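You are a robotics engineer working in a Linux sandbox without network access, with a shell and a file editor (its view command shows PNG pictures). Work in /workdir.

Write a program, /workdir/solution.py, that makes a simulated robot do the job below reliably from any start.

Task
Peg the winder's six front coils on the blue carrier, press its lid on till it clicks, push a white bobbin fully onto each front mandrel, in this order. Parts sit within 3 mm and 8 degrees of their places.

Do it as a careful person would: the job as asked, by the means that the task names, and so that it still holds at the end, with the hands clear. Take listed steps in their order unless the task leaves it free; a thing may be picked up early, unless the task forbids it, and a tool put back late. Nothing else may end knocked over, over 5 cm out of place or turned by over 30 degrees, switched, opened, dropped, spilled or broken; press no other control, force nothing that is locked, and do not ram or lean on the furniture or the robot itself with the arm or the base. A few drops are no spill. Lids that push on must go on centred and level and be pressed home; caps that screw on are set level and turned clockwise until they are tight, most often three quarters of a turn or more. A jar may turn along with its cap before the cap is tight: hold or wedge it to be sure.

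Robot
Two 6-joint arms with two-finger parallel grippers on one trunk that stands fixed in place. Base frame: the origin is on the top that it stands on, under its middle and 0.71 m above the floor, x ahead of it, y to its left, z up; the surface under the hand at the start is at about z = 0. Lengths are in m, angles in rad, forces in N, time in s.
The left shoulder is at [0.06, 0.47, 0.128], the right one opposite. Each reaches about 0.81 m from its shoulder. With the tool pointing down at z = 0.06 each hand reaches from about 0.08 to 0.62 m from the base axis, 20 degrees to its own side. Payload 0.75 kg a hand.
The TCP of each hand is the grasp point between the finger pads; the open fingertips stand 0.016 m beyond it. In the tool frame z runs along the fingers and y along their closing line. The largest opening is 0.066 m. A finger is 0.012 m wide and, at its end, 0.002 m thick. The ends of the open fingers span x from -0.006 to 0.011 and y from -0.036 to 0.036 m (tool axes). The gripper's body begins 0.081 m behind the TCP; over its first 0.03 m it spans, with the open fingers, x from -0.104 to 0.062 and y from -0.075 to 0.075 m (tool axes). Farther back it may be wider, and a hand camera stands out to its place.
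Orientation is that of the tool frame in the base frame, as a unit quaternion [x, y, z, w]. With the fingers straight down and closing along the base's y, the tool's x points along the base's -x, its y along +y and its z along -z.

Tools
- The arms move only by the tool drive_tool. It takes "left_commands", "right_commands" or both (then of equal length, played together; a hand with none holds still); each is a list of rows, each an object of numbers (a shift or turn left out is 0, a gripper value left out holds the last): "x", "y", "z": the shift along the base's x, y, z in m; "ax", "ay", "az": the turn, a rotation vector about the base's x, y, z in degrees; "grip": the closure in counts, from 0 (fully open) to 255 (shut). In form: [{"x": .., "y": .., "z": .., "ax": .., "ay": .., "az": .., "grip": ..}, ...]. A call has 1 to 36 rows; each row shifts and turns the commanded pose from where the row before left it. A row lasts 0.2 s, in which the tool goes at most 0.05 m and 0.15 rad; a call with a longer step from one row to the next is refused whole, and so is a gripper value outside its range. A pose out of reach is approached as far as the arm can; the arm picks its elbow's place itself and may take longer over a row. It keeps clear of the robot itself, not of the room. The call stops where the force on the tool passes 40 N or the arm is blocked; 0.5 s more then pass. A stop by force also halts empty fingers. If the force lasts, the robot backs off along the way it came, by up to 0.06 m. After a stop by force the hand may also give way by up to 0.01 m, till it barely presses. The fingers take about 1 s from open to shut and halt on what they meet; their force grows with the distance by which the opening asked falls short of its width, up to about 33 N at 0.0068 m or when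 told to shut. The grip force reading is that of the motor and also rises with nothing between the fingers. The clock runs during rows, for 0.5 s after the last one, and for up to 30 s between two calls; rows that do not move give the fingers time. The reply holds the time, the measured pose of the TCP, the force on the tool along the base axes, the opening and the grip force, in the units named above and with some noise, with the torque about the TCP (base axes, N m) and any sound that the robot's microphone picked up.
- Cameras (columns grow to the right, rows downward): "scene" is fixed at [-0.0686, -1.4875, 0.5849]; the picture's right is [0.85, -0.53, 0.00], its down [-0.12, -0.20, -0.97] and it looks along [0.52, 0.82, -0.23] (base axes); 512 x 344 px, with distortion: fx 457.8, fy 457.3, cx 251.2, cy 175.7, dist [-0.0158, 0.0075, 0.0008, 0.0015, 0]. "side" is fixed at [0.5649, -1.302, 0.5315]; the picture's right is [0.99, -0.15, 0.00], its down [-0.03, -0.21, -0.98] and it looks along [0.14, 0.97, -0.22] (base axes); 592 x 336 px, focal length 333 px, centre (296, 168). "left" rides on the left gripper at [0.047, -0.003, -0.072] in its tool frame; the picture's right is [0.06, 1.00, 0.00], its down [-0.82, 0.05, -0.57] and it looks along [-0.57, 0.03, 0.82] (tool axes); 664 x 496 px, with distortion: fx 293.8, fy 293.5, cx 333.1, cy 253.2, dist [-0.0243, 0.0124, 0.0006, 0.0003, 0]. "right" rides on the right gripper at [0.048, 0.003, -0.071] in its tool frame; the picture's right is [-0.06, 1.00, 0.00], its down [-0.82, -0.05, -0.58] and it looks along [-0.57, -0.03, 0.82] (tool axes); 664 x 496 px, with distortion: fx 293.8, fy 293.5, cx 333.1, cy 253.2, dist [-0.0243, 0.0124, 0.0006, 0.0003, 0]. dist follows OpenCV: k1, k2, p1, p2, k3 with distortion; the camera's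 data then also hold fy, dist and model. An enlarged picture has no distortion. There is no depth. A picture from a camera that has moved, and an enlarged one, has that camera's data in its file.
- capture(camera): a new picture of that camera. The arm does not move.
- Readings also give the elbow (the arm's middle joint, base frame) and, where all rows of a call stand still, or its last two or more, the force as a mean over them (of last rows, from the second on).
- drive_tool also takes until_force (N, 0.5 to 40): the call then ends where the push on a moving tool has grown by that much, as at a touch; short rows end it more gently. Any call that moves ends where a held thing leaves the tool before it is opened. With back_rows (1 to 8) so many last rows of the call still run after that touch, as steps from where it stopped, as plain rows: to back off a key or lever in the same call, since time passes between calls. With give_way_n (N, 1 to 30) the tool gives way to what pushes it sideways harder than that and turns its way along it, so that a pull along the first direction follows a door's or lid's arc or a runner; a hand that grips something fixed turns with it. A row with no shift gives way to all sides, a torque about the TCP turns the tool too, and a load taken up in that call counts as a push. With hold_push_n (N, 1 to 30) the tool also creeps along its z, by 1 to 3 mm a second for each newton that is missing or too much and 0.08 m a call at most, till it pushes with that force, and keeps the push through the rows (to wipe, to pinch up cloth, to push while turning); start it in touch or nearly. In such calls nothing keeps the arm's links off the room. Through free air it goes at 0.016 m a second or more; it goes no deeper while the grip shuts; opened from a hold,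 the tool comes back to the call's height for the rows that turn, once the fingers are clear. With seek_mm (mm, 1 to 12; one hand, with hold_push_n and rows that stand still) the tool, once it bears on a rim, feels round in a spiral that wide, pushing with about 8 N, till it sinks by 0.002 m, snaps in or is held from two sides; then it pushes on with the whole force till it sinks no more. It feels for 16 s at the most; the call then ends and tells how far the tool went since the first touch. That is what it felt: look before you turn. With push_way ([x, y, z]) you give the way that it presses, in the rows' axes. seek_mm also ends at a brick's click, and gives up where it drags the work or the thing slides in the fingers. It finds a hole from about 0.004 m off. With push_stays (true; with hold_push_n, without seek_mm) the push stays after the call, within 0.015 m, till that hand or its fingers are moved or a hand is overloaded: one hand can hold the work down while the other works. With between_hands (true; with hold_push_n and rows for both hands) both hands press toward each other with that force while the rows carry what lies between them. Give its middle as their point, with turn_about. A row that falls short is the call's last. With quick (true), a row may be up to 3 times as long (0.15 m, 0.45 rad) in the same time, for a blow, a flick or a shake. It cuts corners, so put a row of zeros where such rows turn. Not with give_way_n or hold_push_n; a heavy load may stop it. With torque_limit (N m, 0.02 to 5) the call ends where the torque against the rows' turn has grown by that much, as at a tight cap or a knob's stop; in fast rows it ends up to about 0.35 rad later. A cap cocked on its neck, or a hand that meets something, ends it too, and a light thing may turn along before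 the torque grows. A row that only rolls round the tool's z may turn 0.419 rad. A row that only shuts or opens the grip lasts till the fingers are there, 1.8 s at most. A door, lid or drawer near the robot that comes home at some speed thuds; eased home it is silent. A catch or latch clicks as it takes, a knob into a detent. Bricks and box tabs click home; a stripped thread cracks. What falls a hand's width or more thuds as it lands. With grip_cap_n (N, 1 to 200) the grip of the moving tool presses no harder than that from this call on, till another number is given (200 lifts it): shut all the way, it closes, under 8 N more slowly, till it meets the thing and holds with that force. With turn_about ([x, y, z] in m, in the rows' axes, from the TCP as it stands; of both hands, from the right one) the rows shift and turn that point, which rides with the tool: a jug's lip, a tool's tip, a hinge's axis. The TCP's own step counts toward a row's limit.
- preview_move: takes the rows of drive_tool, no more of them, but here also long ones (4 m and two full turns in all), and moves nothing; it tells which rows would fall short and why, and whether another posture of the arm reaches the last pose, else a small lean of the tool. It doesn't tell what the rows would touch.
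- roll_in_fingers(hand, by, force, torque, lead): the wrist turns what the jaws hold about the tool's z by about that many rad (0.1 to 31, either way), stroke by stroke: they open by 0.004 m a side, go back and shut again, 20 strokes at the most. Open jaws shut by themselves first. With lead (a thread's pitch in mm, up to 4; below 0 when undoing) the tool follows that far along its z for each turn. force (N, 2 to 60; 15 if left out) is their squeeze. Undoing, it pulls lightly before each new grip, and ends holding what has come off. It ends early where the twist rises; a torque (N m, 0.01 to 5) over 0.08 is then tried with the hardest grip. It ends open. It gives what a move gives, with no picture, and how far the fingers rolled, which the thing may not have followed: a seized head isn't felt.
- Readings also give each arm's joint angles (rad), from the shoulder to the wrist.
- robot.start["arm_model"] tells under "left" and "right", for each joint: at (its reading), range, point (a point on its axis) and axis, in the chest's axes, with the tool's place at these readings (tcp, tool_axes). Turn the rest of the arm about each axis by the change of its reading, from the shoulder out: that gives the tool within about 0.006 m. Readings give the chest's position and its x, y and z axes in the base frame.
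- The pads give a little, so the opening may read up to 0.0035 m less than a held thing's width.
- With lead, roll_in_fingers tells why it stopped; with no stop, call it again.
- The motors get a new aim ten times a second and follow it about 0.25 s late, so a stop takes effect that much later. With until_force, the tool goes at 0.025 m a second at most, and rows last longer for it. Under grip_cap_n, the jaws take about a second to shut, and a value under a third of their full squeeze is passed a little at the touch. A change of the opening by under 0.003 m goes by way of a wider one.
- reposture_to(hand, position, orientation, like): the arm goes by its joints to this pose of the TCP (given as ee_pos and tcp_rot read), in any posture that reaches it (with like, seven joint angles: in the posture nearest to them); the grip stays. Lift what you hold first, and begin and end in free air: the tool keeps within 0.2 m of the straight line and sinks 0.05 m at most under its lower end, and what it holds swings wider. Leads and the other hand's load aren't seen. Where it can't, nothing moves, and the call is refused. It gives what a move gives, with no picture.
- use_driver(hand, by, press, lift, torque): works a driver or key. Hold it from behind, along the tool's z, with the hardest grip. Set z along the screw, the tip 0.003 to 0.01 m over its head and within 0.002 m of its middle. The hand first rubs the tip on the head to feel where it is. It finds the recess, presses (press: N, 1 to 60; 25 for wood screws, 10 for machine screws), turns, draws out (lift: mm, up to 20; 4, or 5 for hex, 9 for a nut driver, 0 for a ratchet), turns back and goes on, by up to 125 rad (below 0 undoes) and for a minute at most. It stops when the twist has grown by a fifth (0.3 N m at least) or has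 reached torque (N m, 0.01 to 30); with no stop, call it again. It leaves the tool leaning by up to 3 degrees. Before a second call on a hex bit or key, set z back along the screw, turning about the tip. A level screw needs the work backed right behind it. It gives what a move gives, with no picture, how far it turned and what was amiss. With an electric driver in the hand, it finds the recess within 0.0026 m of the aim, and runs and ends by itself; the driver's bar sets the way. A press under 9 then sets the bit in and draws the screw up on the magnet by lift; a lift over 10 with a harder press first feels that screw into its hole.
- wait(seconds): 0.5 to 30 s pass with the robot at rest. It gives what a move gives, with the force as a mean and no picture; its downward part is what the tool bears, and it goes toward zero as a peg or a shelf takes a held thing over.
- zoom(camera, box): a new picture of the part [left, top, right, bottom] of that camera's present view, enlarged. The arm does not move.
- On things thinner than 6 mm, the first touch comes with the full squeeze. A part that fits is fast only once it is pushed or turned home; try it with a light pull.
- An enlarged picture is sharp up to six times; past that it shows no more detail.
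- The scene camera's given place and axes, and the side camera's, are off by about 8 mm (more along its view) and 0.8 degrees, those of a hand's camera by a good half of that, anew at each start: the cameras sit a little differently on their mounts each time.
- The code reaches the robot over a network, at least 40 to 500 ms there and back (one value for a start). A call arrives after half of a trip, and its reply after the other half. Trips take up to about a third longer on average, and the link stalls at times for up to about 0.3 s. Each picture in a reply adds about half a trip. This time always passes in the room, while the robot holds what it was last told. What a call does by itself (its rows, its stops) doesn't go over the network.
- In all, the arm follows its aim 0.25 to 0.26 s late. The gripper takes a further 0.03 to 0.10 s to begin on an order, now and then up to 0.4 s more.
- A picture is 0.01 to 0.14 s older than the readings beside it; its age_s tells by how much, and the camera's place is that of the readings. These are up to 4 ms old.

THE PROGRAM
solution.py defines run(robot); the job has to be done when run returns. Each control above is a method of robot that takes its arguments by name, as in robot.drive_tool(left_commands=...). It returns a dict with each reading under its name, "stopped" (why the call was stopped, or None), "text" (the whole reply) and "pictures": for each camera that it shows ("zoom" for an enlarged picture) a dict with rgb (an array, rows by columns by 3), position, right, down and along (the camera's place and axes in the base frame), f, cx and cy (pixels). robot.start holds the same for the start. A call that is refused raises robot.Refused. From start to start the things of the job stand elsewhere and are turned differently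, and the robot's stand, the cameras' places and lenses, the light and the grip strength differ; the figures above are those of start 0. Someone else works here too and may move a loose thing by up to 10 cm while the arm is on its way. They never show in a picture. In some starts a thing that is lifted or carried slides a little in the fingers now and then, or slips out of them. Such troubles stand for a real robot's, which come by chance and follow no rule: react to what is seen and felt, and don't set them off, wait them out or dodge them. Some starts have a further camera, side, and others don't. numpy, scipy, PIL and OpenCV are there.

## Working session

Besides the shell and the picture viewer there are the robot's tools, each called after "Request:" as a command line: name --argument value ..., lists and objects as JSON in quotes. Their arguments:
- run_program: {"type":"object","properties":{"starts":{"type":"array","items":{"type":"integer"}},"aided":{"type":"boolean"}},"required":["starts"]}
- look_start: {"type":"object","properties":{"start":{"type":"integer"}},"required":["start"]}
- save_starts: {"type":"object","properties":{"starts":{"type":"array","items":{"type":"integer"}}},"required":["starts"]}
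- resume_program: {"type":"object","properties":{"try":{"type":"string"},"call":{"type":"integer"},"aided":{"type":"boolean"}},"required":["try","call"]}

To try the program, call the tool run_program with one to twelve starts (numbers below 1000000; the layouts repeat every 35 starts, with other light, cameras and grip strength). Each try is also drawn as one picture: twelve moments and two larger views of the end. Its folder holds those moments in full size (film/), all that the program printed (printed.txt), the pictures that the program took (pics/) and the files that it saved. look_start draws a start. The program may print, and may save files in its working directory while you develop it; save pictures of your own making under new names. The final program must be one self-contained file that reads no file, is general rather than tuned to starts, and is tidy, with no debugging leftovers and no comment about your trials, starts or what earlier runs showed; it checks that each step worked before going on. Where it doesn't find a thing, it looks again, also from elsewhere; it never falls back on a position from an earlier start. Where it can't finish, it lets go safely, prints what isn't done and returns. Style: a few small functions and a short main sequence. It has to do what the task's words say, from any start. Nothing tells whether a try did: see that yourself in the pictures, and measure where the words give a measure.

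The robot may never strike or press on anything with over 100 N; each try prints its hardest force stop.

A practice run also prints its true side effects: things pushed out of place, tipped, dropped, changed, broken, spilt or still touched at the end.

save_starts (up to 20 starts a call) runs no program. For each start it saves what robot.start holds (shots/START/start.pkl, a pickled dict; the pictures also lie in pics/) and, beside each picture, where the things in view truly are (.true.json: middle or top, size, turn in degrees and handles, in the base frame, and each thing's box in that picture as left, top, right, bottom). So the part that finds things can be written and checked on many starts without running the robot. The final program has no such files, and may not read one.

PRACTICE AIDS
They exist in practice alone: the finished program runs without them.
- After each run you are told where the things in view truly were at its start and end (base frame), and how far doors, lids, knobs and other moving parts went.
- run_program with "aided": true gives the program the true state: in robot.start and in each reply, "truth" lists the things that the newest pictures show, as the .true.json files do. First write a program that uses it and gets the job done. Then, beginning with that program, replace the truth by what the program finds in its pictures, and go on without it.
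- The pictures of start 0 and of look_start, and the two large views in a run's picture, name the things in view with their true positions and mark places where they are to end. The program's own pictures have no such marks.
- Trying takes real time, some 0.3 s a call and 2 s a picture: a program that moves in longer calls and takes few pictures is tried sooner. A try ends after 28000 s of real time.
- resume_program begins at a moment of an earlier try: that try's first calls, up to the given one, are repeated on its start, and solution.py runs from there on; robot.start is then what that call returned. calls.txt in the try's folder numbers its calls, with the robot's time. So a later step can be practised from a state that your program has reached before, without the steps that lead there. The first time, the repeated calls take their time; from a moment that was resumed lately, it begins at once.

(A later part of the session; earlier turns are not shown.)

```bash
cd /workdir; cat src/geo.py src/hand.py
```

```text
from collections import namedtuple
from contextlib import suppress
from types import SimpleNamespace

import cv2
import numpy as np
from scipy.ndimage import gaussian_filter1d
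from scipy.spatial import ConvexHull
from scipy.spatial.transform import Rotation

MM = 1e-3
DEG = np.pi / 180
EX, EY, EZ = np.eye(3)


# ---------------------------------------------------------------- poses (4 x 4 matrices)

def pose(at=(0, 0, 0), rot=np.eye(3)):
    T = np.eye(4)
    T[:3, :3], T[:3, 3] = rot, at
    return T


def turn(vector):
    return Rotation.from_rotvec(vector).as_matrix()


def turn_of(rot):
    return Rotation.from_matrix(rot).as_rotvec()


def inv(T):
    return pose(-T[:3, :3].T @ T[:3, 3], T[:3, :3].T)


def apply(T, points):
    return np.asarray(points) @ T[:3, :3].T + T[:3, 3]


def unit(v):
    return v / (np.linalg.norm(v, axis=-1, keepdims=True) + 1e-12)


def shifted(T, x=0.0, y=0.0, z=0.0):
    """T moved along its own axes."""
    return T @ pose((x, y, z))


def spun(T, angle):
    """T turned about its own z."""
    return T @ pose(rot=turn(EZ * angle))


def gap(A, B):
    """Shift and turn from A to B, in A's axes."""
    D = inv(A) @ B
    return np.r_[D[:3, 3], turn_of(D[:3, :3])]


# ---------------------------------------------------------------- wire models of the things (mm)

def rect(half_x, half_y, z, x=0.0, y=0.0):
    return np.array([(x + i * half_x, y + j * half_y, z) for i, j in ((1, 1), (-1, 1), (-1, -1), (1, -1))], float)


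def rounded(half_x, half_y, radius, z):
    corners = rect(half_x - radius, half_y - radius, z)
    return np.array([c + radius * np.array([np.cos(a), np.sin(a), 0]) for k, c in enumerate(corners)
                     for a in np.pi / 2 * (k + np.linspace(0, 1, 5))])


class Shape:
    """Short straight edge pieces, and convex solids that may hide them."""

    def __init__(self, piece):
        self.piece, self.ends, self.solids = piece, np.zeros((0, 2, 3)), []

    def lines(self, starts, stops):
        for a, b in zip(np.asarray(starts, float), np.asarray(stops, float)):
            marks = np.linspace(a, b, int(np.linalg.norm(b - a) / self.piece) + 2) * MM
            self.ends = np.concatenate([self.ends, np.stack([marks[:-1], marks[1:]], 1)])
        return self

    def ring(self, points):
        return self.lines(points, np.roll(points, -1, 0))

    def solid(self, *rings):
        self.solids.append(np.unique(ConvexHull(np.vstack(rings) * MM).equations.round(8), axis=0))
        return self

    def block(self, low, high):
        return self.ring(low).ring(high).lines(low, high).solid(low, high)

    def add(self, other, at):
        at = np.array(at) * MM
        self.ends = np.concatenate([self.ends, other.ends + at])
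        self.solids += [np.c_[planes[:, :3], planes[:, 3] - planes[:, :3] @ at] for planes in other.solids]
        return self

    def hides(self, eye, points, grow=-0.05 * MM):
        """Which of the points can't be seen from the eye (both in the shape's axes)."""
        hidden = np.zeros(len(points), bool)
        for planes in self.solids:
            slope = (points - eye) @ planes[:, :3].T
            with np.errstate(divide="ignore", invalid="ignore"):
                t = (grow - planes[:, 3] - planes[:, :3] @ eye) / slope
            enter = np.where(slope < 0, t, 0).max(1)
            hidden |= enter < np.where(slope >= 0, t, 1).min(1).clip(max=1)
        return hidden


# ---------------------------------------------------------------- pictures and model fitting

class View:
    """A picture without distortion. Poses given to it are in the camera's axes."""

    def __init__(self, picture):
        self.f, self.centre = picture["f"], np.array([picture["cx"], picture["cy"]])
        self.rgb = np.ascontiguousarray(picture["rgb"])
        self.size = np.array(self.rgb.shape[1::-1])
        if "dist" in picture:
            lens = np.array([[self.f, 0, self.centre[0]], [0, self.f, self.centre[1]], [0, 0, 1]])
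            given = lens * [[1, 1, 1], [1, picture["fy"] / self.f, 1], [1, 1, 1]]
            maps = cv2.initUndistortRectifyMap(given, np.array(picture["dist"], float), None, lens,
                                               tuple(self.size), cv2.CV_32FC1)
            self.rgb = cv2.remap(self.rgb, *maps, cv2.INTER_CUBIC, borderMode=cv2.BORDER_REPLICATE)
        self.tone = np.sqrt(self.rgb.astype(np.float32) + 8)
        self.blockers = []

    def pixels(self, points):
        return points[..., :2] / np.maximum(points[..., 2:], 1e-3) * self.f + self.centre

    def rays(self, pixels):
        flat = (np.asarray(pixels, float) - self.centre) / self.f
        return np.concatenate([flat, np.ones(flat.shape[:-1] + (1,))], -1)

    def visible(self, shape, T):
        """The shape's edge pieces that show when it lies at T."""
        middle = shape.ends.mean(1)
        seen = apply(T, middle)
        ends = self.pixels(apply(T, shape.ends))
        keep = (seen[:, 2] > 0.01) & ((ends > 5) & (ends < self.size - 6)).all((1, 2))
        keep &= np.linalg.norm(ends[:, 1] - ends[:, 0], axis=1) > 1
        keep &= ~shape.hides(inv(T)[:3, 3], middle)
        for other, place in self.blockers:
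            keep &= ~other.hides(inv(place)[:3, 3], apply(inv(place), seen), grow=1.2 * MM)
        return shape.ends[keep]

    def edges(self, ends, reach):
        """For each piece (pixels): its normal, and how far along it the best edge lies, and how clear it is."""
        middle, half = ends.mean(1), (ends[:, 1] - ends[:, 0]) / 2
        normal = unit(half[:, ::-1] * [1, -1])
        steps = np.arange(-int(reach) - 4, int(reach) + 4.1, 0.5)
        grid = (middle[:, None, None] + normal[:, None, None] * steps[:, None, None]
                + half[:, None, None] * np.linspace(-0.8, 0.8, 7)[:, None]).astype(np.float32)
        strip = cv2.remap(self.tone, grid.reshape(len(ends), -1, 2), None, cv2.INTER_LINEAR,
                          borderMode=cv2.BORDER_REPLICATE).reshape(len(ends), len(steps), 7, 3).mean(2)
        slope = 2 * np.linalg.norm(gaussian_filter1d(strip, 1.8, axis=1, order=1), axis=2)
        left, mid, right = slope[:, :-2], slope[:, 1:-1], slope[:, 2:]
        place = steps[1:-1] + 0.25 * (left - right) / np.minimum(left - 2 * mid + right, -1e-6)
        clear = np.where((mid > left) & (mid >= right), mid ** 2 / (mid ** 2 + 0.25 ** 2), 0)
        pick = np.arange(len(ends)), (clear * np.sqrt(mid) / (1 + (2 * steps[1:-1] / reach) ** 4)).argmax(1)
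        return normal, np.where(clear[pick] > 0, place[pick], 0), clear[pick]

    def fit(self, shape, T, doubt, prior=None, reaches=(8, 6, 4, 3, 2, 2)):
        """Pull the shape onto the picture's edges. doubt: spread of shift and turn about the prior.

        Returns the pose and the share of the visible edges that were found."""
        prior = T if prior is None else prior
        share = 0.0
        for reach in reaches:
            ends = self.visible(shape, T)
            if len(ends) < 8:
                return T, 0.0
            points = ends.mean(1)
            normal, offset, clear = self.edges(self.pixels(apply(T, ends)), reach)
            target = self.pixels(apply(T, points)) + normal * offset[:, None]
            for _ in range(4):
                seen = apply(T, points)
                miss = ((target - self.pixels(seen)) * normal).sum(1)
                pull = np.c_[normal, -(normal * seen[:, :2]).sum(1) / seen[:, 2]] * self.f / seen[:, 2:] @ T[:3, :3]
                rows = np.c_[pull, np.cross(points, pull)]
                weight = clear / (1 + (3 * miss / reach) ** 2) / (0.5 + reach / 4) ** 2
                step = np.linalg.solve((rows.T * weight) @ rows + np.diag(doubt ** -2.0),
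                                       rows.T @ (weight * miss) + gap(T, prior) / doubt ** 2)
                T = T @ pose(step[:3], turn(step[3:]))
            share = np.mean((clear > 0.4) & (np.abs(miss) < 1.3))
        return T, share

    def edge_maps(self, shrink):
        """How clear an edge runs through each pixel, for eight directions of its normal."""
        small = cv2.GaussianBlur(cv2.resize(self.tone, None, fx=1 / shrink, fy=1 / shrink,
                                            interpolation=cv2.INTER_AREA), (0, 0), 0.7)
        gx, gy = (cv2.Sobel(small, cv2.CV_32F, i, 1 - i, scale=1 / 8) for i in (1, 0))
        across = [np.linalg.norm(gx * np.cos(a) + gy * np.sin(a), axis=2) for a in np.arange(8) * np.pi / 8]
        maps = []
        for k in range(8):
            strength = np.maximum(across[k] - 1.5 * across[k - 4], 0)
            strength = (strength / (strength + 0.25)).astype(np.float32)
            maps.append(cv2.GaussianBlur(strength, (0, 0), 0.6) - cv2.GaussianBlur(strength, (0, 0), 4))
        return maps

    def search(self, shape, guesses, radius, shrink=2, keep=4):
        """Slide each guess over the picture, by up to radius (m). Returns the best poses, best first."""
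        far = int(radius * self.f / guesses[0][2, 3] / shrink) + 1
        maps = [np.pad(m, far + 1) for m in self.edge_maps(shrink)]
        found = []
        for T in guesses:
            ends = self.pixels(apply(T, self.visible(shape, T)))
            if len(ends) < 8:
                continue
            run = ends[:, 1] - ends[:, 0]
            ways = np.rint(np.arctan2(-run[:, 0], run[:, 1]) * 8 / np.pi).astype(int) % 8
            spots = np.rint((ends.mean(1) + 0.5) / shrink - 0.5).astype(int) + 1
            score = sum(maps[k][v:v + 2 * far + 1, u:u + 2 * far + 1] for k, (u, v) in zip(ways, spots)) / len(ends)
            v, u = np.unravel_index(score.argmax(), score.shape)
            slide = np.array([u - far, v - far, 0]) * shrink * T[2, 3] / self.f
            found.append((score.max(), pose(slide) @ T))
        return [T for _, T in sorted(found, key=lambda item: -item[0])[:keep]]
from models import *


# ---------------------------------------------------------------- an arm with its gripper and camera

JOINTS = [0, 1, 3, 4, 5, 6]
STIFFNESS = np.array([72, 150, 170, 60, 110, 10])
WAIST_TORQUE = 4.3
TIPS = pose((0.0025, 0, 0.016))
STILL = np.zeros(6)


class Trouble(Exception):
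    """A step did not work out."""


def twist(A, B):
    """Shift and turn from A to B, in the base's axes."""
    return np.r_[B[:3, 3] - A[:3, 3], turn_of(B[:3, :3] @ A[:3, :3].T)]


def camera_pose(picture):
    u, _, v = np.linalg.svd(np.c_[picture["right"], picture["down"], picture["along"]])
    return pose(picture["position"], u @ v)


class Hand:
    """Its pose is that of the point between the fingertips; its load is the pose of the held thing from there."""

    def __init__(self, robot, name):
        self.robot, self.name, self.side = robot, name, 1 if name == "left" else -1
        self.model = robot.start["arm_model"][name]
        self.lean, self.slack, self.heard = np.eye(3), STILL, ""
        self.holds, self.load = None, None
        self.note(robot.start)
        self.mount = inv(self.tcp) @ camera_pose(robot.start["pictures"][name])
        self.eye = inv(TIPS) @ self.mount

    def note(self, reply):
        value = lambda key: np.array(reply[f"{self.name}_{key}"], float)
        self.tcp = pose(value("ee_pos"), Rotation.from_quat(value("tcp_rot")).as_matrix())
        self.angles, self.force = value("joint angles")[JOINTS], value("wrist_force")
        self.width, self.stopped = float(value("width")), reply["stopped"]
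        self.heard += reply["text"]

    @property
    def pose(self):
        read = self.tcp @ TIPS
        return pose(read[:3, 3], self.lean @ read[:3, :3])

    @property
    def camera(self):
        return self.pose @ self.eye

    @property
    def held(self):
        return self.pose @ self.load

    def tcp_for(self, target):
        return pose(target[:3, 3], self.lean.T @ target[:3, :3]) @ inv(TIPS)

    def kinematics(self, angles):
        """The TCP's pose at these joint angles, and the Jacobian."""
        T, axes = np.eye(4), []
        for k, angle in zip(JOINTS, angles):
            point, axis = apply(T, self.model["point"][k]), T[:3, :3] @ unit(np.array(self.model["axis"][k]))
            rot = turn(axis * (angle - self.model["at"][k]))
            T = pose(point - rot @ point, rot) @ T
            axes.append((point, axis))
        T = T @ pose(self.model["tcp"])
        return T, np.array([np.r_[np.cross(axis, T[:3, 3] - point), axis] for point, axis in axes]).T

    def drive(self, steps, grip=None, **options):
        rows = [dict(zip(("x", "y", "z", "ax", "ay", "az"), map(float, np.r_[s[:3], s[3:] / DEG]))) for s in steps]
        if grip is not None:
            rows[0]["grip"] = float(np.clip(255 * (1 - grip / 0.066), 0, 255))
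        self.note(self.robot.drive_tool(**{f"{self.name}_commands": rows}, **options))
        if self.stopped:
            self.slack = STILL

    def grip(self, width):
        self.drive([STILL], grip=width)

    def move(self, ways, stride, **options):
        """Straight moves, one after the other. Joints that turn back are led through their friction's dead band."""
        steps, angles = [], self.angles
        for way in ways:
            count = int(max(np.linalg.norm(way[:3]) / stride, np.linalg.norm(way[3:]) / 0.11)) + 1
            for _ in range(count):
                J = self.kinematics(angles)[1]
                change, band = in_joints(J, way / count), dead_band(J)
                lead = J @ (band * (np.clip(self.slack + change * count / 3e-3, -1, 1) - self.slack))
                lead /= max(1, np.linalg.norm(lead[:3]) / 0.018, np.linalg.norm(lead[3:]) / 0.038)
                self.slack = self.slack + in_joints(J, lead) / band
                steps.append(way / count + lead)
                angles = angles + change
        for first in range(0, len(steps), 36):
            self.drive(steps[first:first + 36], **options)
            if self.stopped:
                break

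    def travel(self, *targets, stride=0.03, **options):
        stops = [self.tcp] + [self.tcp_for(target) for target in targets]
        self.move([twist(a, b) for a, b in zip(stops, stops[1:])], stride, **options)
        if self.stopped:
            raise Trouble(f"the {self.name} hand was stopped on its way")

    def push(self, way, stride=0.003, **options):
        """Shift the command. Returns how far the hand followed."""
        start = self.tcp[:3, 3]
        self.move([np.r_[way, 0, 0, 0]], stride, **options)
        return (self.tcp[:3, 3] - start) @ unit(way)

    def approach(self, target, axis, within=0.7 * MM, tries=6):
        """Run up to the target along the axis till the reading is on it, so that no joint has to turn back later."""
        J = self.kinematics(self.angles)[1]
        joints = in_joints(J, np.r_[axis * 0.008, 0, 0, 0])
        run = J @ (np.sign(joints) * np.maximum(np.abs(joints), 0.008))
        run[:3] += axis * max(0.008 - run[:3] @ axis, 0)
        for k in range(tries):
            self.move([twist(self.tcp, self.tcp_for(target)) * (1 if k < 2 else 0.7) - run, STILL, run], 0.02)
            miss = twist(self.pose, target)
            beside = np.linalg.norm(np.cross(miss[:3], axis))
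            if beside < within and abs(miss[:3] @ axis) < 1.5 * MM and np.linalg.norm(miss[3:]) < 1.2 * DEG:
                break

    def spring(self, force):
        """How far the command must lead the soft arm to press with that force. The weak waist is spared."""
        here, J = self.kinematics(self.angles)
        waist = J[:3, 0] @ force
        force = force + EY * (np.clip(waist, -WAIST_TORQUE, WAIST_TORQUE) - waist) / J[1, 0]
        return twist(here, self.kinematics(self.angles + J[:3].T @ force / STIFFNESS)[0])

    def slide(self, axis, length, force, most):
        """Force a tight thing along the axis, by that length or till the most force fails. Returns how far it went."""
        start, lead, sent = self.tcp[:3, 3], self.spring(force), 0.002
        done = lambda: (self.tcp[:3, 3] - start) @ axis
        self.push(axis * sent)
        self.drive([lead / 4] * 4 + [STILL])
        while done() < length and sent < length + 0.03 and not self.stopped:
            sent += 0.002
            stuck = self.push(axis * 0.002) < 0.6 * MM
            if -self.force @ axis > most + 6 * (not stuck):
                break
        went = done()
        if went < length and not self.stopped:
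            self.drive([(np.r_[axis * (went - sent), 0, 0, 0] - lead) / 4] * 4 + [STILL])
        return went

    def view(self, middle=None, span=0.0):
        """A picture of the hand's camera; with a middle, enlarged to about that span (m) around it."""
        if middle is None:
            picture = self.robot.capture(camera=self.name)["pictures"][self.name]
        else:
            lens, seen = self.robot.start["pictures"][self.name], apply(inv(self.camera), middle)
            size = np.array(lens["rgb"].shape[1::-1])
            half = size / 2 * np.clip(span * lens["f"] / seen[2] / size[1], 0.17, 0.95)
            spot = np.clip(seen[:2] / seen[2] * lens["f"] + (lens["cx"], lens["cy"]), half, size - half)
            box = [int(v) for v in np.r_[spot - half, spot + half]]
            picture = self.robot.zoom(camera=self.name, box=box)["pictures"]["zoom"]
        self.tcp = camera_pose(picture) @ inv(self.mount)
        view = View(picture)
        view.blockers = [(finger_blocks(self.width), inv(self.eye))]
        return view

    def find_fingers(self):
        """Learn where the camera sits, as seen from the fingertips. Returns the share of their edges that showed."""
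        view, shape, guess = self.view(self.pose[:3, 3], 0.065), finger_shape(self.width), inv(self.eye)
        view.blockers = []
        guesses = [pose(guess[:3, 3] * k, guess[:3, :3]) for k in np.arange(0.86, 1.15, 0.015)]
        fits = [view.fit(shape, T, np.r_[[0.01] * 3, [0.004] * 3]) for T in view.search(shape, guesses, 0.015)]
        T, share = max(fits, key=lambda fit: fit[1])
        self.eye = inv(T)
        return share

    def locate(self, view, shape, guess, radius, spins):
        """The pose of a shape near its guessed pose, and the share of its edges that showed."""
        T = inv(self.camera) @ guess
        steps = int(min(radius / T[2, 3], 0.3) / 0.04)
        guesses = [spun(pose(T[:3, 3] * (1 + 0.04 * k), T[:3, :3]), a * DEG)
                   for k in range(-steps, steps + 1) for a in spins]
        doubt = np.r_[[0.01] * 3, [3 * DEG] * 2, 5 * DEG]
        fits = [view.fit(shape, T, doubt) for T in view.search(shape, guesses, radius, shrink=3)]
        T, share = max(fits, key=lambda fit: fit[1], default=(T, 0))
        return self.camera @ T, share

    def look(self, kind, guess, radius, spins=(0,), least=0.55):
        """The pose of a thing within the radius of its guessed pose."""
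        view = self.view(guess[:3, 3], kind.span + 2 * radius)
        if self.holds not in (None, kind):
            view.blockers.append((self.holds.shape, inv(self.eye) @ self.load))
        found, share = self.locate(view, kind.shape, guess, radius, spins)
        if share < least:
            raise Trouble(f"the {kind.name} was not seen where it was expected")
        return found

    def level(self, seen, axes=None):
        """Correct the hand's lean so that the seen thing stands upright, or gets these axes. Returns its pose."""
        fix = turn(np.cross(seen[:3, 2], -EZ)) if axes is None else axes @ seen[:3, :3].T
        self.lean, tips = fix @ self.lean, self.pose[:3, 3]
        return pose(tips - fix @ tips, fix) @ seen


def in_joints(J, step):
    return np.linalg.solve(J.T @ J + 1e-5 * np.eye(6), J.T @ step)


def dead_band(J):
    """How far each joint trails its command. The shoulder's friction grows with the arm's reach."""
    lever = abs(J[2, 1] - 0.12 * np.cross(J[3:, 1], J[3:, 5])[2])
    return np.array([4.7, 28 * lever + 0.1, 8.5, 3, 2.7, 5.5]) * 1e-3
```

```bash
cd /workdir; cat src/models.py; cat tools/dbg.py; cat solution.py
```

```text
from geo import *


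# ---------------------------------------------------------------- the things
# Each has its origin amid its top or outer face, z into it and y along its length.

def part_shape(piece=3.1):
    """A coil or bobbin."""
    face = rounded(12, 13, 8.5, 0)
    shape = Shape(piece).ring(face).solid(face, face + EZ).ring(face + 18 * EZ)
    return shape.ring(rect(5.35, 11.9, -0.06)).ring(rect(4.2, 4.2, -0.06)).solid(rect(5, 5, 1), rect(5, 5, 18))


def carrier_shape(coils):
    """With coils on so many pegs. Its origin is level with their tops."""
    shape = Shape(5).ring(rect(44.3, 70.3, 25.7)).ring(rect(45, 71, 29.5)).solid(rect(45, 71, 30), rect(44.5, 70.5, 25.7))
    deck = rect(39.8, 65.6, 25), rect(39.8, 65.6, 22), rect(38.3, 64, 19)
    shape.ring(deck[0]).ring(deck[1]).ring(deck[2]).solid(*deck)
    for x, y in PEGS[:coils]:
        shape.add(part_shape(4.5), (x, y, 0))
    for x, y in PEGS[coils:]:
        neck, tip = rect(3.7, 3.7, 6.5, x, y), rect(2.45, 2.45, 4, x, y)
        shape.block(rect(3.7, 3.7, 19, x, y), neck).ring(tip).solid(neck, tip)
    return shape


def mandrel_shape():
    """A bare mandrel on its holder, in the axes of a part that sits on it."""
    tip, neck, foot = rect(2.65, 2.65, 4), rect(3.93, 3.93, 6.5), rect(3.93, 3.93, 19)
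    return Shape(2.5).ring(rect(11.7, 12, 19.3, 0.3)).ring(tip).ring(neck).lines(neck, foot).solid(tip, neck, foot)


def handle_shape():
    """The lid's blue handle."""
    return Shape(2.5).block(rect(6.3, 22, 0), rect(6.3, 22, 15.8))


def hood_shape():
    """The handle with the faint edges of the lid's clear hood."""
    shape = handle_shape()
    shape.piece = 7
    return shape.ring(rect(43.7, 69, 15.3)).ring(rect(40.7, 66, 42.2))


def finger_shape(width):
    """The edges of both fingers: origin between their tips, in the tool's axes."""
    shape = Shape(3)
    for side in np.array([(1, 1, 1), (1, -1, 1)]):
        half = width / MM / 2 - 0.12
        near, far, outer = np.array([(4.78, half, 0), (-4.78, half, 0), (4.78, half + 2.8, 0)])
        shape.lines(np.array([near, far, outer]) * side,
                    np.array([far, far + (-8.8, 2.4, -25), outer + (5.35, 9.7, -25)]) * side)
    return shape


def finger_blocks(width):
    """The room that the fingers take up."""
    shape = Shape(3)
    for side in np.array([(1, 1, 1), (1, -1, 1)]):
        half = width / MM / 2
        shape.solid(rect(4.8, 1.4, 0, 0, half + 1.4) * side, rect(22, 11, -50, 0, half + 12) * side)
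    return shape


def blue(r, g, b):
    return (b > 1.3 * g + 8) & (b > 1.6 * r)


def white(r, g, b):
    ground = cv2.morphologyEx(b, cv2.MORPH_OPEN, np.ones((20, 20)))
    return (b > 1.3 * ground + 10) & (b > 0.8 * cv2.dilate(cv2.blur(b, (3, 3)), np.ones((15, 15)))) & (r > 0.7 * b)


def green(r, g, b):
    return (g > 1.7 * r + 10) & (g > 0.9 * b)


Kind = namedtuple("Kind", "name shape span width height colour outline")
PEGS = [(x, y) for y in (44, 0, -44) for x in (-21, 21)]
PART, PART_ROOM = part_shape(), Shape(3).solid(rounded(12, 13, 8.5, 0), rounded(12, 13, 8.5, 19))
COIL = Kind("coil", PART, span=0.035, width=0.026, height=0.019, colour=None, outline=(0.026, 0.028))
BOBBIN = Kind("bobbin", PART, span=0.035, width=0.026, height=0.025, colour=white, outline=(0.026, 0.028))
CARRIERS = [Kind("carrier", carrier_shape(coils), span=0.11, width=0.0074, height=0.03, colour=blue,
                 outline=(0.08, 0.125)) for coils in range(7)]
LID = Kind("lid", handle_shape(), span=0.06, width=0.044, height=0.047, colour=blue, outline=(0.017, 0.045))
MANDREL = Kind("mandrel", mandrel_shape(), span=0.04, width=None, height=None, colour=None, outline=None)
"""dev only: hooks that log looks and steps"""
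from rec import *
import hand as H, job as J, functools
from job import *
S={'k':0,'R':None,'depth':0}
def say(*a): print('  '*S['depth']+' '.join(str(x) for x in a))
_loc=H.Hand.locate
def locate(self,view,shape,guess,radius,spins):
    T,sh=_loc(self,view,shape,guess,radius,spins); S['k']+=1
    name=[k.name for k in (COIL,*CARRIERS,LID,MANDREL) if k.shape is shape]; name=name[0] if name else 'x'
    keep('v%03d'%S['k'],draw(view,shape,inv(self.camera)@T))
    S['R'].log[-1].update(view=S['k'],kind_=name,camera=self.camera,found=T,guess=guess,share=sh,eye=self.eye,width=self.width,load=self.load if self.holds else None,hand=self.name)
    say('look v%03d'%S['k'],name,'sh %.2f'%sh,mmdeg(gap(guess,T)),'at',T[:3,3]*1e3)
    return T,sh
H.Hand.locate=locate
def wrap(mod,name):
    f=getattr(mod,name)
    @functools.wraps(f)
    def g(*a,**k):
        R=S['R']; old=R.tag; R.tag=name; n=R.n
        if name not in QUIET: say('>',name,a[0].name[0] if a and hasattr(a[0],'name') else '',*[x.name for x in a[1:] if isinstance(x,Kind)],'call',n)
        S['depth']+=1
        try:
            r=f(*a,**k)
            if name in('slide','find_fingers'): say(name,'-> %.4f'%r)
            if name=='approach': say('approach',R.n-n,'calls, miss',mmdeg(gap(a[1],a[0].pose)))
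            if name=='sightings': say('sightings',[tuple(int(v*1e3) for v in T[:2,3]) for T in r],'tray %.3f'%a[0].tray)
            if name=='lean_for': say('lean',int(round(np.linalg.norm(turn_of(r[:3,:3]))/DEG)))
            if name=='regard_load': say('load',mmdeg(gap(np.eye(4),a[0].load)))
            return r
        except Trouble as e:
            if not hasattr(e,'told'): e.told=1; say('!! TROUBLE at',R.n,'in',name,':',e,'|',(a[0].stopped or '')[20:70])
            raise
        finally: S['depth']-=1; R.tag=old
    setattr(mod,name,g); globals()[name]=g
QUIET={'find_carrier','reach_carrier','pick_out','approach','sightings','lean_for','regard_load','find_fingers','hover','face','slide','touch_down','lift','let_go','rest'}
import inspect
for n,f in list(vars(J).items()):
    if inspect.isfunction(f) and f.__module__=='job' and list(inspect.signature(f).parameters)[:1] in (['hand'],['job'],['self']) and n not in('handy','top_view'): wrap(J,n)
wrap(J,'attempt') if 0 else None
for n in('approach','slide','find_fingers'): wrap(H.Hand,n)
def dev(main):
    def run(robot):
        R=S['R']=Rec(robot); out=sys.stdout; sys.stdout=open('log.txt','w',buffering=1)
        try: main(R)
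        except Exception: traceback.print_exc(file=sys.stdout)
        finally: sys.stdout=out
        R.save(); print(''.join([l.lstrip() for l in open('log.txt') if 'TROUBLE' in l or 'Error' in l or l.startswith(('#','hand.Trouble'))][:6]))
    return run
import sys; sys.path.insert(0,'/workdir/tools')
from dbg import *
run=dev(J.run)
```

```bash
cd /workdir; cat src/job.py
```

```text
from hand import *


# ---------------------------------------------------------------- the bench

def tool(tilt, yaw=0.0):
    """The axes of a tool that is tilted forward from straight down, and then turned about the vertical (degrees)."""
    return turn(EZ * yaw * DEG) @ turn(EY * (180 - tilt) * DEG)


DOWN, AHEAD = tool(0), tool(90)
PITCH, ROW_HEIGHT = 0.1, 0.227
TRAY_AHEAD, TRAY_LOW, TRAY_TOP = 0.0885, 0.072, 0.087
WORK_SPOT, LID_SPOT, SWAP_SPOT = np.array([(0.2, 0.005), (0.1, -0.2), (0.15, -0.065)])
LOW, HIGH = 0.15, 0.24
GRIP_DEPTH = 0.011
SPINS = (-6, -3, 0, 3, 6)


def place(T):
    return T[:2, 3]


def apart(a, b):
    return np.linalg.norm(np.subtract(a, b))


def moved(T, way):
    return pose(way) @ T


def rest(hand):
    """Take the hand back to its own side, out of the other one's way."""
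    hand.lean = np.eye(3)
    if hand.side * hand.pose[1, 3] < 0.33 or hand.pose[2, 3] < 0.26:
        hand.travel(pose([0.24, hand.pose[1, 3], 0.24], tool(30)), pose([0.24, 0.37 * hand.side, 0.3], tool(30)))


def hover(hand, spot, height=LOW):
    """Point the hand at a spot on the table from above, short of the winder and within the arm's reach."""
    x = min(spot[0], hand.front - 0.16)
    y = hand.side * max(hand.side * spot[1], 0.65 * (height - 0.2))
    hand.lean = np.eye(3)
    hand.travel(pose([x, y, height], tool(np.arctan2(spot[0] - x, height) / DEG)))


def face(hand, station, back=0.06, up=0.0, grip=None):
    """Bring the hand level in front of a station."""
    target = shifted(station, x=-up, z=-back)
    ways = [] if hand.pose[0, 2] > 0.9 else [pose([station[0, 3] - 0.13, target[1, 3], 0.22], tool(45))]
    hand.travel(*ways, target, grip=grip)


# ---------------------------------------------------------------- finding things

def find_stations(hand, count):
    """The poses of so many front coils, from the hand's own end of the row inward."""
    for y in (0.1, 0.05, 0.15) if hand.side > 0 else (-0.37, -0.32, -0.27):
        guess = pose([0.415, y, ROW_HEIGHT], AHEAD)
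        face(hand, guess, back=0.105, up=0.022, grip=0.045)
        with suppress(Trouble):
            if hand.find_fingers() < 0.8:
                continue
            coil = hand.look(COIL, guess, 0.06, SPINS, least=0.7)
            break
    else:
        raise Trouble("the winder's coils were not found")
    with suppress(Trouble):
        for _ in range(6):
            coil = hand.level(coil, AHEAD)
            face(hand, coil, back=0.075, up=0.022)
            coil = hand.level(hand.look(COIL, coil, 0.01, SPINS), AHEAD)
            coil = hand.look(COIL, shifted(coil, y=hand.side * PITCH), 0.012, least=0.65)
    hand.front = coil[0, 3]
    row = [shifted(coil, y=-hand.side * PITCH * k) for k in range(count)]
    return [SimpleNamespace(pose=T, hand=hand, lean=hand.lean, part=COIL) for T in row[::hand.side]]


def top_view(hand, view, height):
    """The picture's colours on a level grid at that height, and the grid's x and y."""
    grid = np.stack(np.meshgrid(np.arange(0.03, 0.46, 0.002), np.arange(-0.58, 0.22, 0.002), [height], indexing="ij"), -1)
    pixels = view.pixels(apply(inv(hand.camera), grid[:, :, 0])).astype(np.float32)
    return np.moveaxis(cv2.remap(view.rgb, pixels, None, cv2.INTER_LINEAR), 2, 0).astype(float), grid[:, :, 0, :2]


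def sightings(hand, kind):
    """Rough poses of the patches on the table that have the kind's colour and size. Also notes the tray's edge."""
    view = hand.view()
    colours, grid = top_view(hand, view, TRAY_TOP)
    tray = grid[green(*colours), 0]
    hand.tray = np.percentile(tray, 1) if len(tray) > 100 else hand.front - TRAY_AHEAD
    colours, grid = top_view(hand, view, kind.height)
    mask = cv2.morphologyEx(kind.colour(*colours).astype(np.uint8), cv2.MORPH_CLOSE, np.ones((4, 4)))
    count, labels = cv2.connectedComponents(mask)
    found = []
    for label in range(1, count):
        middle, size, angle = cv2.minAreaRect(grid[labels == label].astype(np.float32) / MM)
        ratio = np.sort(size) * MM / kind.outline
        if ((ratio > 0.55) & (ratio < 1.5)).all():
            yaw = (angle + 90 * (size[0] > size[1]) + 90) % 180 - 90
            found.append(pose(np.r_[np.array(middle) * MM, kind.height], tool(0, yaw)))
    return found


def handy(hand, thing):
    """The same thing, turned by half a turn if that suits the hand's wrist better."""
    return thing if thing[:3, 1] @ tool(0, -20 * hand.side)[:, 1] > 0 else spun(thing, np.pi)


def pick_out(hand, kind, near):
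    """The pose of the thing of that kind, in the present view, that is nearest to a spot; or None."""
    spins = range(0, 180, 10) if kind.shape is PART else SPINS
    for guess in sorted(sightings(hand, kind), key=lambda T: apart(place(T), near))[:4]:
        with suppress(Trouble):
            return hand.level(hand.look(kind, guess, 0.015, spins))


def find(hand, kind, near, bias=(0, 0)):
    """Look for a thing, first near a spot and then round about. Of several, take the one toward the bias."""
    lookouts = [(near, LOW)] + [((x, near[1] + y), HIGH) for y in (0, 0.12, -0.12) for x in (0.16, 0.3)]
    for spot, height in lookouts:
        hover(hand, spot, height)
        thing = pick_out(hand, kind, np.add(near, bias))
        if thing is not None and (height > LOW or apart(place(thing), spot) > 0.07):
            hover(hand, place(thing))
            thing = pick_out(hand, kind, place(thing))
        if thing is not None:
            return thing
    raise Trouble(f"the {kind.name} was not found")


# ---------------------------------------------------------------- taking and leaving things

def lean_for(hand, spot, opening):
    """The least tilt about its closing line at which the hand reaches a spot without touching the tray."""
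    back = np.arange(0, 0.1, 0.002)
    edges = np.vstack([np.c_[i * (0.0048 + 0.35 * back), j * (opening / 2 + 0.0028 + 0.39 * back), -back]
                       for i in (1, -1) for j in (1, -1)])
    for tilt in range(0, 61, 10):
        lean = pose(rot=turn(-EY * tilt * DEG))
        x, _, z = apply(shifted(spot, z=GRIP_DEPTH) @ lean, edges).T
        if not ((x > hand.tray - 0.008) & (z > TRAY_LOW - 0.005) & (z < TRAY_TOP + 0.005)).any():
            return lean
    raise Trouble("a thing lies too far under the tray")


def grab(hand, kind, thing, hold=np.eye(4), lean=np.eye(4)):
    """Close the fingers on a thing that has just been seen, at the given place of it. Returns the thing's pose."""
    aim = lambda back: shifted(shifted(thing @ hold, z=GRIP_DEPTH) @ lean, z=-back)
    hand.travel(aim(0.06), aim(0.04), grip=kind.width + 0.009)
    seen = hand.look(kind, thing, 0.008, (-3, 0, 3))
    thing = hand.level(seen, AHEAD if thing[0, 2] > 0.9 else None)
    axis = aim(0)[:3, 2]
    hand.approach(aim(GRIP_DEPTH + 0.005), axis, within=MM)
    hand.push(axis * ((aim(0) - hand.pose)[:3, 3] @ axis))
    if np.linalg.norm(gap(hand.pose, aim(0))[:3]) > 0.004:
        raise Trouble(f"the fingers did not get round the {kind.name}")
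    hand.grip(0)
    if abs(hand.width - (kind.width - 0.002)) > 0.004:
        raise Trouble(f"the fingers missed the {kind.name}")
    hand.holds, hand.load = kind, inv(hand.pose) @ thing
    return thing


def let_go(hand):
    """Open the fingers and draw them back."""
    hand.grip(hand.holds.width + 0.009)
    hand.holds = None
    hand.push(-hand.pose[:3, 2] * 0.035, stride=0.007)


def lift(hand):
    """Raise the hand from the table, first drawing it out from the tray."""
    out = min(hand.tray - 0.065 - hand.pose[0, 3], 0)
    hand.travel(moved(hand.pose, EZ * 0.018), stride=0.006)
    hand.travel(moved(hand.pose, EX * out), moved(hand.pose, EX * out + EZ * 0.06))


def touch_down(hand):
    """Lower what the hand holds till it stands on the table."""
    hand.push(-EZ * 0.005)
    hand.push(-EZ * 0.045, stride=0.002, until_force=5)


def put_down(hand, kind, spot):
    """Stand the held thing on the table. Returns its pose."""
    there = pose(np.r_[spot, kind.height + 0.02], DOWN)
    hand.travel(moved(there, EZ * 0.06) @ inv(hand.load), there @ inv(hand.load))
    touch_down(hand)
    there = hand.held
    let_go(hand)
    return there


def regard_load(hand, kind):
    """See how the thing sits in the fingers."""
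    hand.load = inv(hand.pose) @ hand.look(kind, hand.held, 0.005)


def take(hand, kind, near, bias=(0, 0)):
    """Pick a thing up from the table, unless the hand has it already. Returns where it stood."""
    if not hand.holds:
        thing = handy(hand, find(hand, kind, near, bias))
        grab(hand, kind, thing, lean=lean_for(hand, thing, kind.width + 0.009))
        near = place(thing)
        lift(hand)
    regard_load(hand, kind)
    return near


def attempt(step, hand, *args):
    """Do a step with that hand. After a mishap, draw the hand back and begin the step anew."""
    rest(hand.other)
    for tries_left in range(3, -1, -1):
        try:
            return step(hand, *args)
        except Trouble:
            if not hand.holds or hand.width < 0.004:
                hand.holds = None
                hand.grip(max(hand.width + 0.009, 0.035))
            hand.push(-hand.pose[:3, 2] * 0.04, stride=0.007)
            if not tries_left:
                raise


# ---------------------------------------------------------------- the steps of the job

def seats(carrier):
    return [shifted(carrier, x * MM, y * MM) for x, y in PEGS]


def park_lid(hand, bench):
    """Clear the lid from the middle of the table."""
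    take(hand, LID, bench.lid)
    bench.lid = place(put_down(hand, LID, LID_SPOT))


def find_carrier(hand, bench):
    carrier = find(hand, CARRIERS[bench.pegged], bench.carrier)
    bench.carrier = place(carrier)
    return carrier


def draw_carrier(hand, bench):
    """Slide the carrier, by a peg or a pegged coil, to where both hands reach it, and set it straight."""
    carrier, kind = find_carrier(hand, bench), CARRIERS[bench.pegged]
    number = np.argmin([apart(place(T), (0.18, 0.02 * hand.side)) for T in seats(carrier)])
    hold = seats(carrier)[number]
    if number < bench.pegged:
        kind = kind._replace(width=COIL.width)
    else:
        hold = max((spun(shifted(hold, z=0.004), k * np.pi / 2) for k in range(4)), key=lambda T: T[1, 1])
    carrier = grab(hand, kind, carrier, inv(carrier) @ hold, lean_for(hand, hold, kind.width + 0.009))
    try:
        hand.travel(pose(np.r_[WORK_SPOT, carrier[2, 3] + 0.002], DOWN) @ inv(hand.load), stride=0.008)
    finally:
        bench.carrier = place(hand.held)
        let_go(hand)


def reach_carrier(hand, bench, spot_of):
    """The carrier's pose. A free hand draws it back first if the spot of it is too near to anything else."""
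    carrier = find_carrier(hand, bench)
    x, y = spot_of(carrier)
    if not (0.14 < x < hand.tray - 0.04 and -0.13 + 0.06 * hand.side < y < 0.068):
        attempt(draw_carrier, hand.other if hand.holds else hand, bench)
        rest(hand.other)
        carrier = find_carrier(hand, bench)
    return carrier


def pull_coil(hand, station):
    """Draw a coil off its mandrel, bearing down so that the turret stays put."""
    hand.lean = station.lean
    face(hand, station.pose, grip=0.045)
    station.pose = grab(hand, COIL, hand.level(hand.look(COIL, station.pose, 0.025, SPINS), AHEAD))
    station.lean = hand.lean
    if hand.slide(-EX, 0.017, force=np.array([-13, 0, -4]), most=28) < 0.017:
        let_go(hand)
        raise Trouble("a coil did not come off")
    station.part = None
    face(hand, station.pose)


def peg_coil(hand, bench):
    """Put the held coil on the next peg. The hand looks from a little beyond it, where the coil doesn't hide it."""
    seat = lambda carrier: seats(carrier)[bench.pegged]
    over = lambda height, beyond=0.0: shifted(seat(carrier), x=-beyond, z=-height) @ inv(hand.load)
    carrier = reach_carrier(hand, bench, lambda T: place(seat(T)))
    hand.travel(over(0.06, 0.012), over(0.034, 0.012))
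    regard_load(hand, COIL)
    carrier = hand.level(hand.look(CARRIERS[bench.pegged], carrier, 0.01, (-3, 0, 3)))
    hand.approach(over(0.0175), -EZ)
    hand.push(-EZ * 0.024, stride=0.002, until_force=6)
    if gap(seat(carrier), hand.held)[2] < -0.003:
        raise Trouble("a coil did not go onto its peg")
    let_go(hand)
    hand.look(COIL, seat(carrier), 0.004)
    bench.pegged += 1


def move_coil(hand, bench, station):
    if station.part:
        pull_coil(hand, station)
    if not hand.holds:
        raise Trouble("a coil is lost")
    peg_coil(hand, bench)


def close_lid(hand, bench):
    take(hand, LID, bench.lid)
    carrier = pose(np.r_[bench.carrier, 0.03], DOWN)
    over = lambda height: shifted(handy(hand, carrier), z=-0.022 - height) @ inv(hand.load)
    hand.travel(moved(hand.pose, EZ * 0.03), over(0.08), over(0.06))
    regard_load(hand, LID)
    carrier = hand.level(hand.look(CARRIERS[6], carrier, 0.02, SPINS, least=0.3))
    hand.travel(over(0.015))
    regard_load(hand, LID)
    carrier = hand.level(hand.look(CARRIERS[6], carrier, 0.005, least=0.3))
    hand.approach(over(0.008), -EZ)
    hand.heard = ""
    hand.push(-EZ * 0.006)
    hand.slide(-EZ, 0.02, force=-EZ * 8, most=26)
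    hand.push(EY * 0.05, stride=0.008)
    lid = hand.held
    let_go(hand)
    lid = hand.look(LID, lid, 0.006)
    hand.look(CARRIERS[6], shifted(lid, z=0.022), 0.005, least=0.3)
    hover(hand, place(lid))


def hand_over_bobbin(hand, bench):
    """Stand one of the farther bobbins where the other hand reaches it."""
    take(hand, BOBBIN, bench.bobbins, bias=(0.3, 0))
    hand.travel(pose([0.2, hand.pose[1, 3], 0.12], DOWN))
    put_down(hand, BOBBIN, SWAP_SPOT)


def mount_bobbin(hand, station):
    """Push the held bobbin home on a station's mandrel."""
    before = lambda back, up: shifted(seat, x=-up, z=-back) @ inv(hand.load)
    hand.lean, seat = station.lean, station.pose
    face(hand, seat, back=0.065, up=0.02)
    regard_load(hand, BOBBIN)
    for back, up, radius in (0.04, 0.02, 0.008), (0.02, 0.017, 0.003):
        hand.travel(before(back, up))
        seen = shifted(hand.look(MANDREL, seat, radius, least=0.45), z=0.01)[:3, 3]
        eye = hand.camera[:3, 3]
        seat = pose(eye + (seen - eye) * (seat[0, 3] + 0.01 - eye[0]) / (seen - eye)[0] - EX * 0.01, AHEAD)
    hand.approach(before(0.017, 0), EX)
    hand.push(EX * 0.007)
    hand.slide(EX, 0.025, force=EX * 12, most=24)
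    if gap(seat, hand.held)[2] < -0.006:
        raise Trouble("a bobbin did not go onto its mandrel")
    let_go(hand)
    hand.look(BOBBIN, seat, 0.006)
    face(hand, seat)


def fit_bobbin(hand, bench, station):
    if hand.side > 0:
        take(hand, BOBBIN, SWAP_SPOT)
    else:
        take(hand, BOBBIN, bench.bobbins, bias=(-0.3, 0))
        if abs(turn_of(hand.load[:3, :3])[1]) > 12 * DEG:
            put_down(hand, BOBBIN, SWAP_SPOT)
            take(hand, BOBBIN, SWAP_SPOT)
    mount_bobbin(hand, station)


def run(robot):
    left, right = Hand(robot, "left"), Hand(robot, "right")
    left.other, right.other = right, left
    bench = SimpleNamespace(lid=(0.25, -0.09), carrier=(0.25, 0.08), bobbins=(0.26, -0.39), pegged=0)
    stations = attempt(find_stations, left, 2) + attempt(find_stations, right, 4)
    attempt(park_lid, right, bench)
    attempt(draw_carrier, left, bench)
    for station in stations:
        attempt(move_coil, station.hand, bench, station)
    attempt(close_lid, right, bench)
    for station in stations:
        if station.hand is left:
            attempt(hand_over_bobbin, right, bench)
        attempt(fit_bobbin, station.hand, bench, station)
    rest(right)
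```

```bash
cd /workdir; ls runs | tail -12; ls runs/022_start5 | head -30; ls runs/022_start5/film; cat tools/rec.py; cat tools/lg.sh; cat tools/lm.py; cat tools/pegs.py
```

```text
019_start0
019_start2
020_start0
020_start2
021_start0
021_start2
021_start4
021_start5
022_start0
022_start1
022_start4
022_start5
calls.txt
film
film.png
log.pkl
log.txt
pics
printed.txt
solution.py
v001.jpg
v002.jpg
v003.jpg
v004.jpg
v005.jpg
v006.jpg
v007.jpg
v008.jpg
v009.jpg
v010.jpg
v011.jpg
v012.jpg
v013.jpg
v014.jpg
v015.jpg
v016.jpg
v017.jpg
v018.jpg
v019.jpg
v020.jpg
v021.jpg
v022.jpg
00_0s.png
01_38s.png
02_62s.png
03_95s.png
04_119s.png
05_168s.png
06_209s.png
07_288s.png
08_360s.png
09_500s.png
10_587s.png
11_681s.png
"""dev only: logging proxy round the robot"""
import sys,pickle,re,numpy as np,cv2,os,traceback
sys.path[:0]=['/workdir/src','/workdir/tools']
np.set_printoptions(precision=1,suppress=True,linewidth=190)
from geo import *
SKIP=('stops so far','stopped in','left_','right_','time_s','chest','left joints','right joints')
class Rec:
    def __init__(s,robot,verbose=True):
        s.r=robot; s.start=robot.start; s.Refused=robot.Refused; s.log=[]; s.n=0; s.verbose=verbose; s.truth={}; s.tag=''
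        s.last=robot.start
    def __getattr__(s,name):
        f=getattr(s.r,name)
        def call(**kw):
            rep=f(**kw); s.n+=1
            e=dict(n=s.n,name=name,kw=kw,tag=s.tag,r={k:v for k,v in rep.items() if k!='pictures'})
            if name in('capture','zoom'):
                e.update(kind='pic',pic=list(rep['pictures'].values())[0],r={k:v for k,v in s.last.items() if k!='pictures'},truth=rep.get('truth'))
            else:
                e['kind']='move'
                if 'time_s' in rep: s.last=rep
                if s.verbose and 'time_s' in rep:
                    h='left' if 'left_commands' in kw or kw.get('hand')=='left' else 'right'
                    extra=[l for l in rep['text'].split('\n') if not l.startswith(SKIP)]
                    print(s.n,s.tag,h[0],'t',rep['time_s'],np.array(rep[h+'_ee_pos'])*1e3,'F',np.array(rep[h+'_wrist_force']),'w %.1f'%(rep[h+'_width']*1e3),rep[h+'_grip_force'],(rep['stopped'] or '')[:90],extra or '')
            s.log.append(e); return rep
        return call
    def save(s): pickle.dump(dict(start=s.start,log=s.log),open('log.pkl','wb'))
def draw(v,shape,T,im=None,col=(0,255,0)):
    im=v.rgb.copy() if im is None else im
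    for a,b in v.pixels(apply(T,v.visible(shape,T))):
        m=(a+b)/2; h=(b-a)*.25
        cv2.line(im,tuple(np.rint((m-h)*16).astype(int)),tuple(np.rint((m+h)*16).astype(int)),col,1,cv2.LINE_AA,4)
    return im
def keep(name,im): cv2.imwrite(name+'.jpg',im[:,:,::-1],[cv2.IMWRITE_JPEG_QUALITY,92])
def mmdeg(g): return g*np.r_[[1e3]*3,[1/DEG]*3]
def tool(tilt,yaw=0,roll=0): return turn(EZ*yaw*DEG)@turn(EY*(180-tilt)*DEG)@turn(EZ*roll*DEG)
def truth(robot,name): return [t for t in (robot.start['truth']['things'] if isinstance(robot.start['truth'],dict) else robot.start['truth']) if t['name']==name]
def guarded(main):
    def run(robot):
        R=Rec(robot)
        try: main(R)
        except Exception: traceback.print_exc(file=sys.stdout)
        R.save()
    return run
#!/bin/bash
awk -v a=$2 -v b=$3 '{ if ($1 ~ /^[0-9]+$/) n=$1; if (n>=a && n<=b) print }' /workdir/runs/$1/log.txt | sed 's/^ *//' | cut -c1-${4:-130}
import sys,pickle,cv2,numpy as np
def pics(run): return [e for e in pickle.load(open(f'/workdir/runs/{run}/log.pkl','rb'))['log'] if e['kind']=='pic']
def sheet(ims,out='/tmp/m.png',cols=3,scale=1.0,labels=None):
    T=[]
    h=max(i.shape[0] for i in ims); w=max(i.shape[1] for i in ims)
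    for k,i in enumerate(ims):
        t=np.zeros((h,w,3),np.uint8); t[:i.shape[0],:i.shape[1]]=i
        t=cv2.resize(t,None,fx=scale,fy=scale,interpolation=cv2.INTER_AREA)
        if labels: cv2.putText(t,str(labels[k]),(3,14),0,0.45,(255,255,0),1)
        T.append(t)
    cols=min(cols,len(T))
    while len(T)%cols: T.append(T[0]*0)
    cv2.imwrite(out,np.vstack([np.hstack(T[i:i+cols]) for i in range(0,len(T),cols)])[:,:,::-1])
if __name__=='__main__':
    P=pics(sys.argv[1]); idx=[int(a) for a in sys.argv[4:]] or range(len(P))
    sheet([P[i]['pic']['rgb'] for i in idx],cols=int(sys.argv[2]),scale=float(sys.argv[3]),labels=[f"{i} {P[i]['tag']}" for i in idx])
import sys,glob,pickle; sys.path[:0]=['/workdir/src','/workdir/tools']
from ba import *
from job import *
from rec import mmdeg
np.set_printoptions(precision=1,suppress=True,linewidth=190)
def tcp(r,h): return pose(r[h+'_ee_pos'],Rotation.from_quat(r[h+'_tcp_rot']).as_matrix())@TIPS
for d in sorted(sum([glob.glob('/workdir/runs/%s*'%a) for a in sys.argv[1:]],[])):
    L=pickle.load(open(d+'/log.pkl','rb'))['log']
    for i,e in enumerate(L):
        if e['tag']=='peg_coil' and e.get('kind_')=='carrier' and L[i-1].get('kind_')=='coil':
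            h=e['hand']; C=e['found']; ld=e['load']
            j=i+1
            while L[j]['tag']=='approach': j+=1
            P=lambda k:tcp(L[k]['r'],h)
            lean=(e['camera']@inv(e['eye']))[:3,:3]@tcp(e['r'],h)[:3,:3].T
            held=lambda k:pose(P(k)[:3,3],lean@P(k)[:3,:3])@ld
            S=min(seats(C),key=lambda T:apart(place(T),place(held(j-1))))
            k=j
            while L[k+1]['tag']=='peg_coil' and L[k+1]['kind']=='move': k+=1
            ok=L[k+1]['tag']=='let_go'
            out=[d[14:],e['n'],h[0],'far->near',mmdeg(gap(e['guess'],C))[:3],'ld',ld[[0,2],3]*1e3,'pre',(held(j-1)-S)[:3,3]*1e3,'end',(held(k)-S)[:3,3]*1e3,'Fz',L[k]['r'][h+'_wrist_force'][2],'ok' if ok else 'MISS']
            if ok and L[k+3].get('kind_')=='coil': out+=['after',(L[k+3]['found']-L[k+3]['guess'])[:3,3]*1e3]
            print(*out)
```

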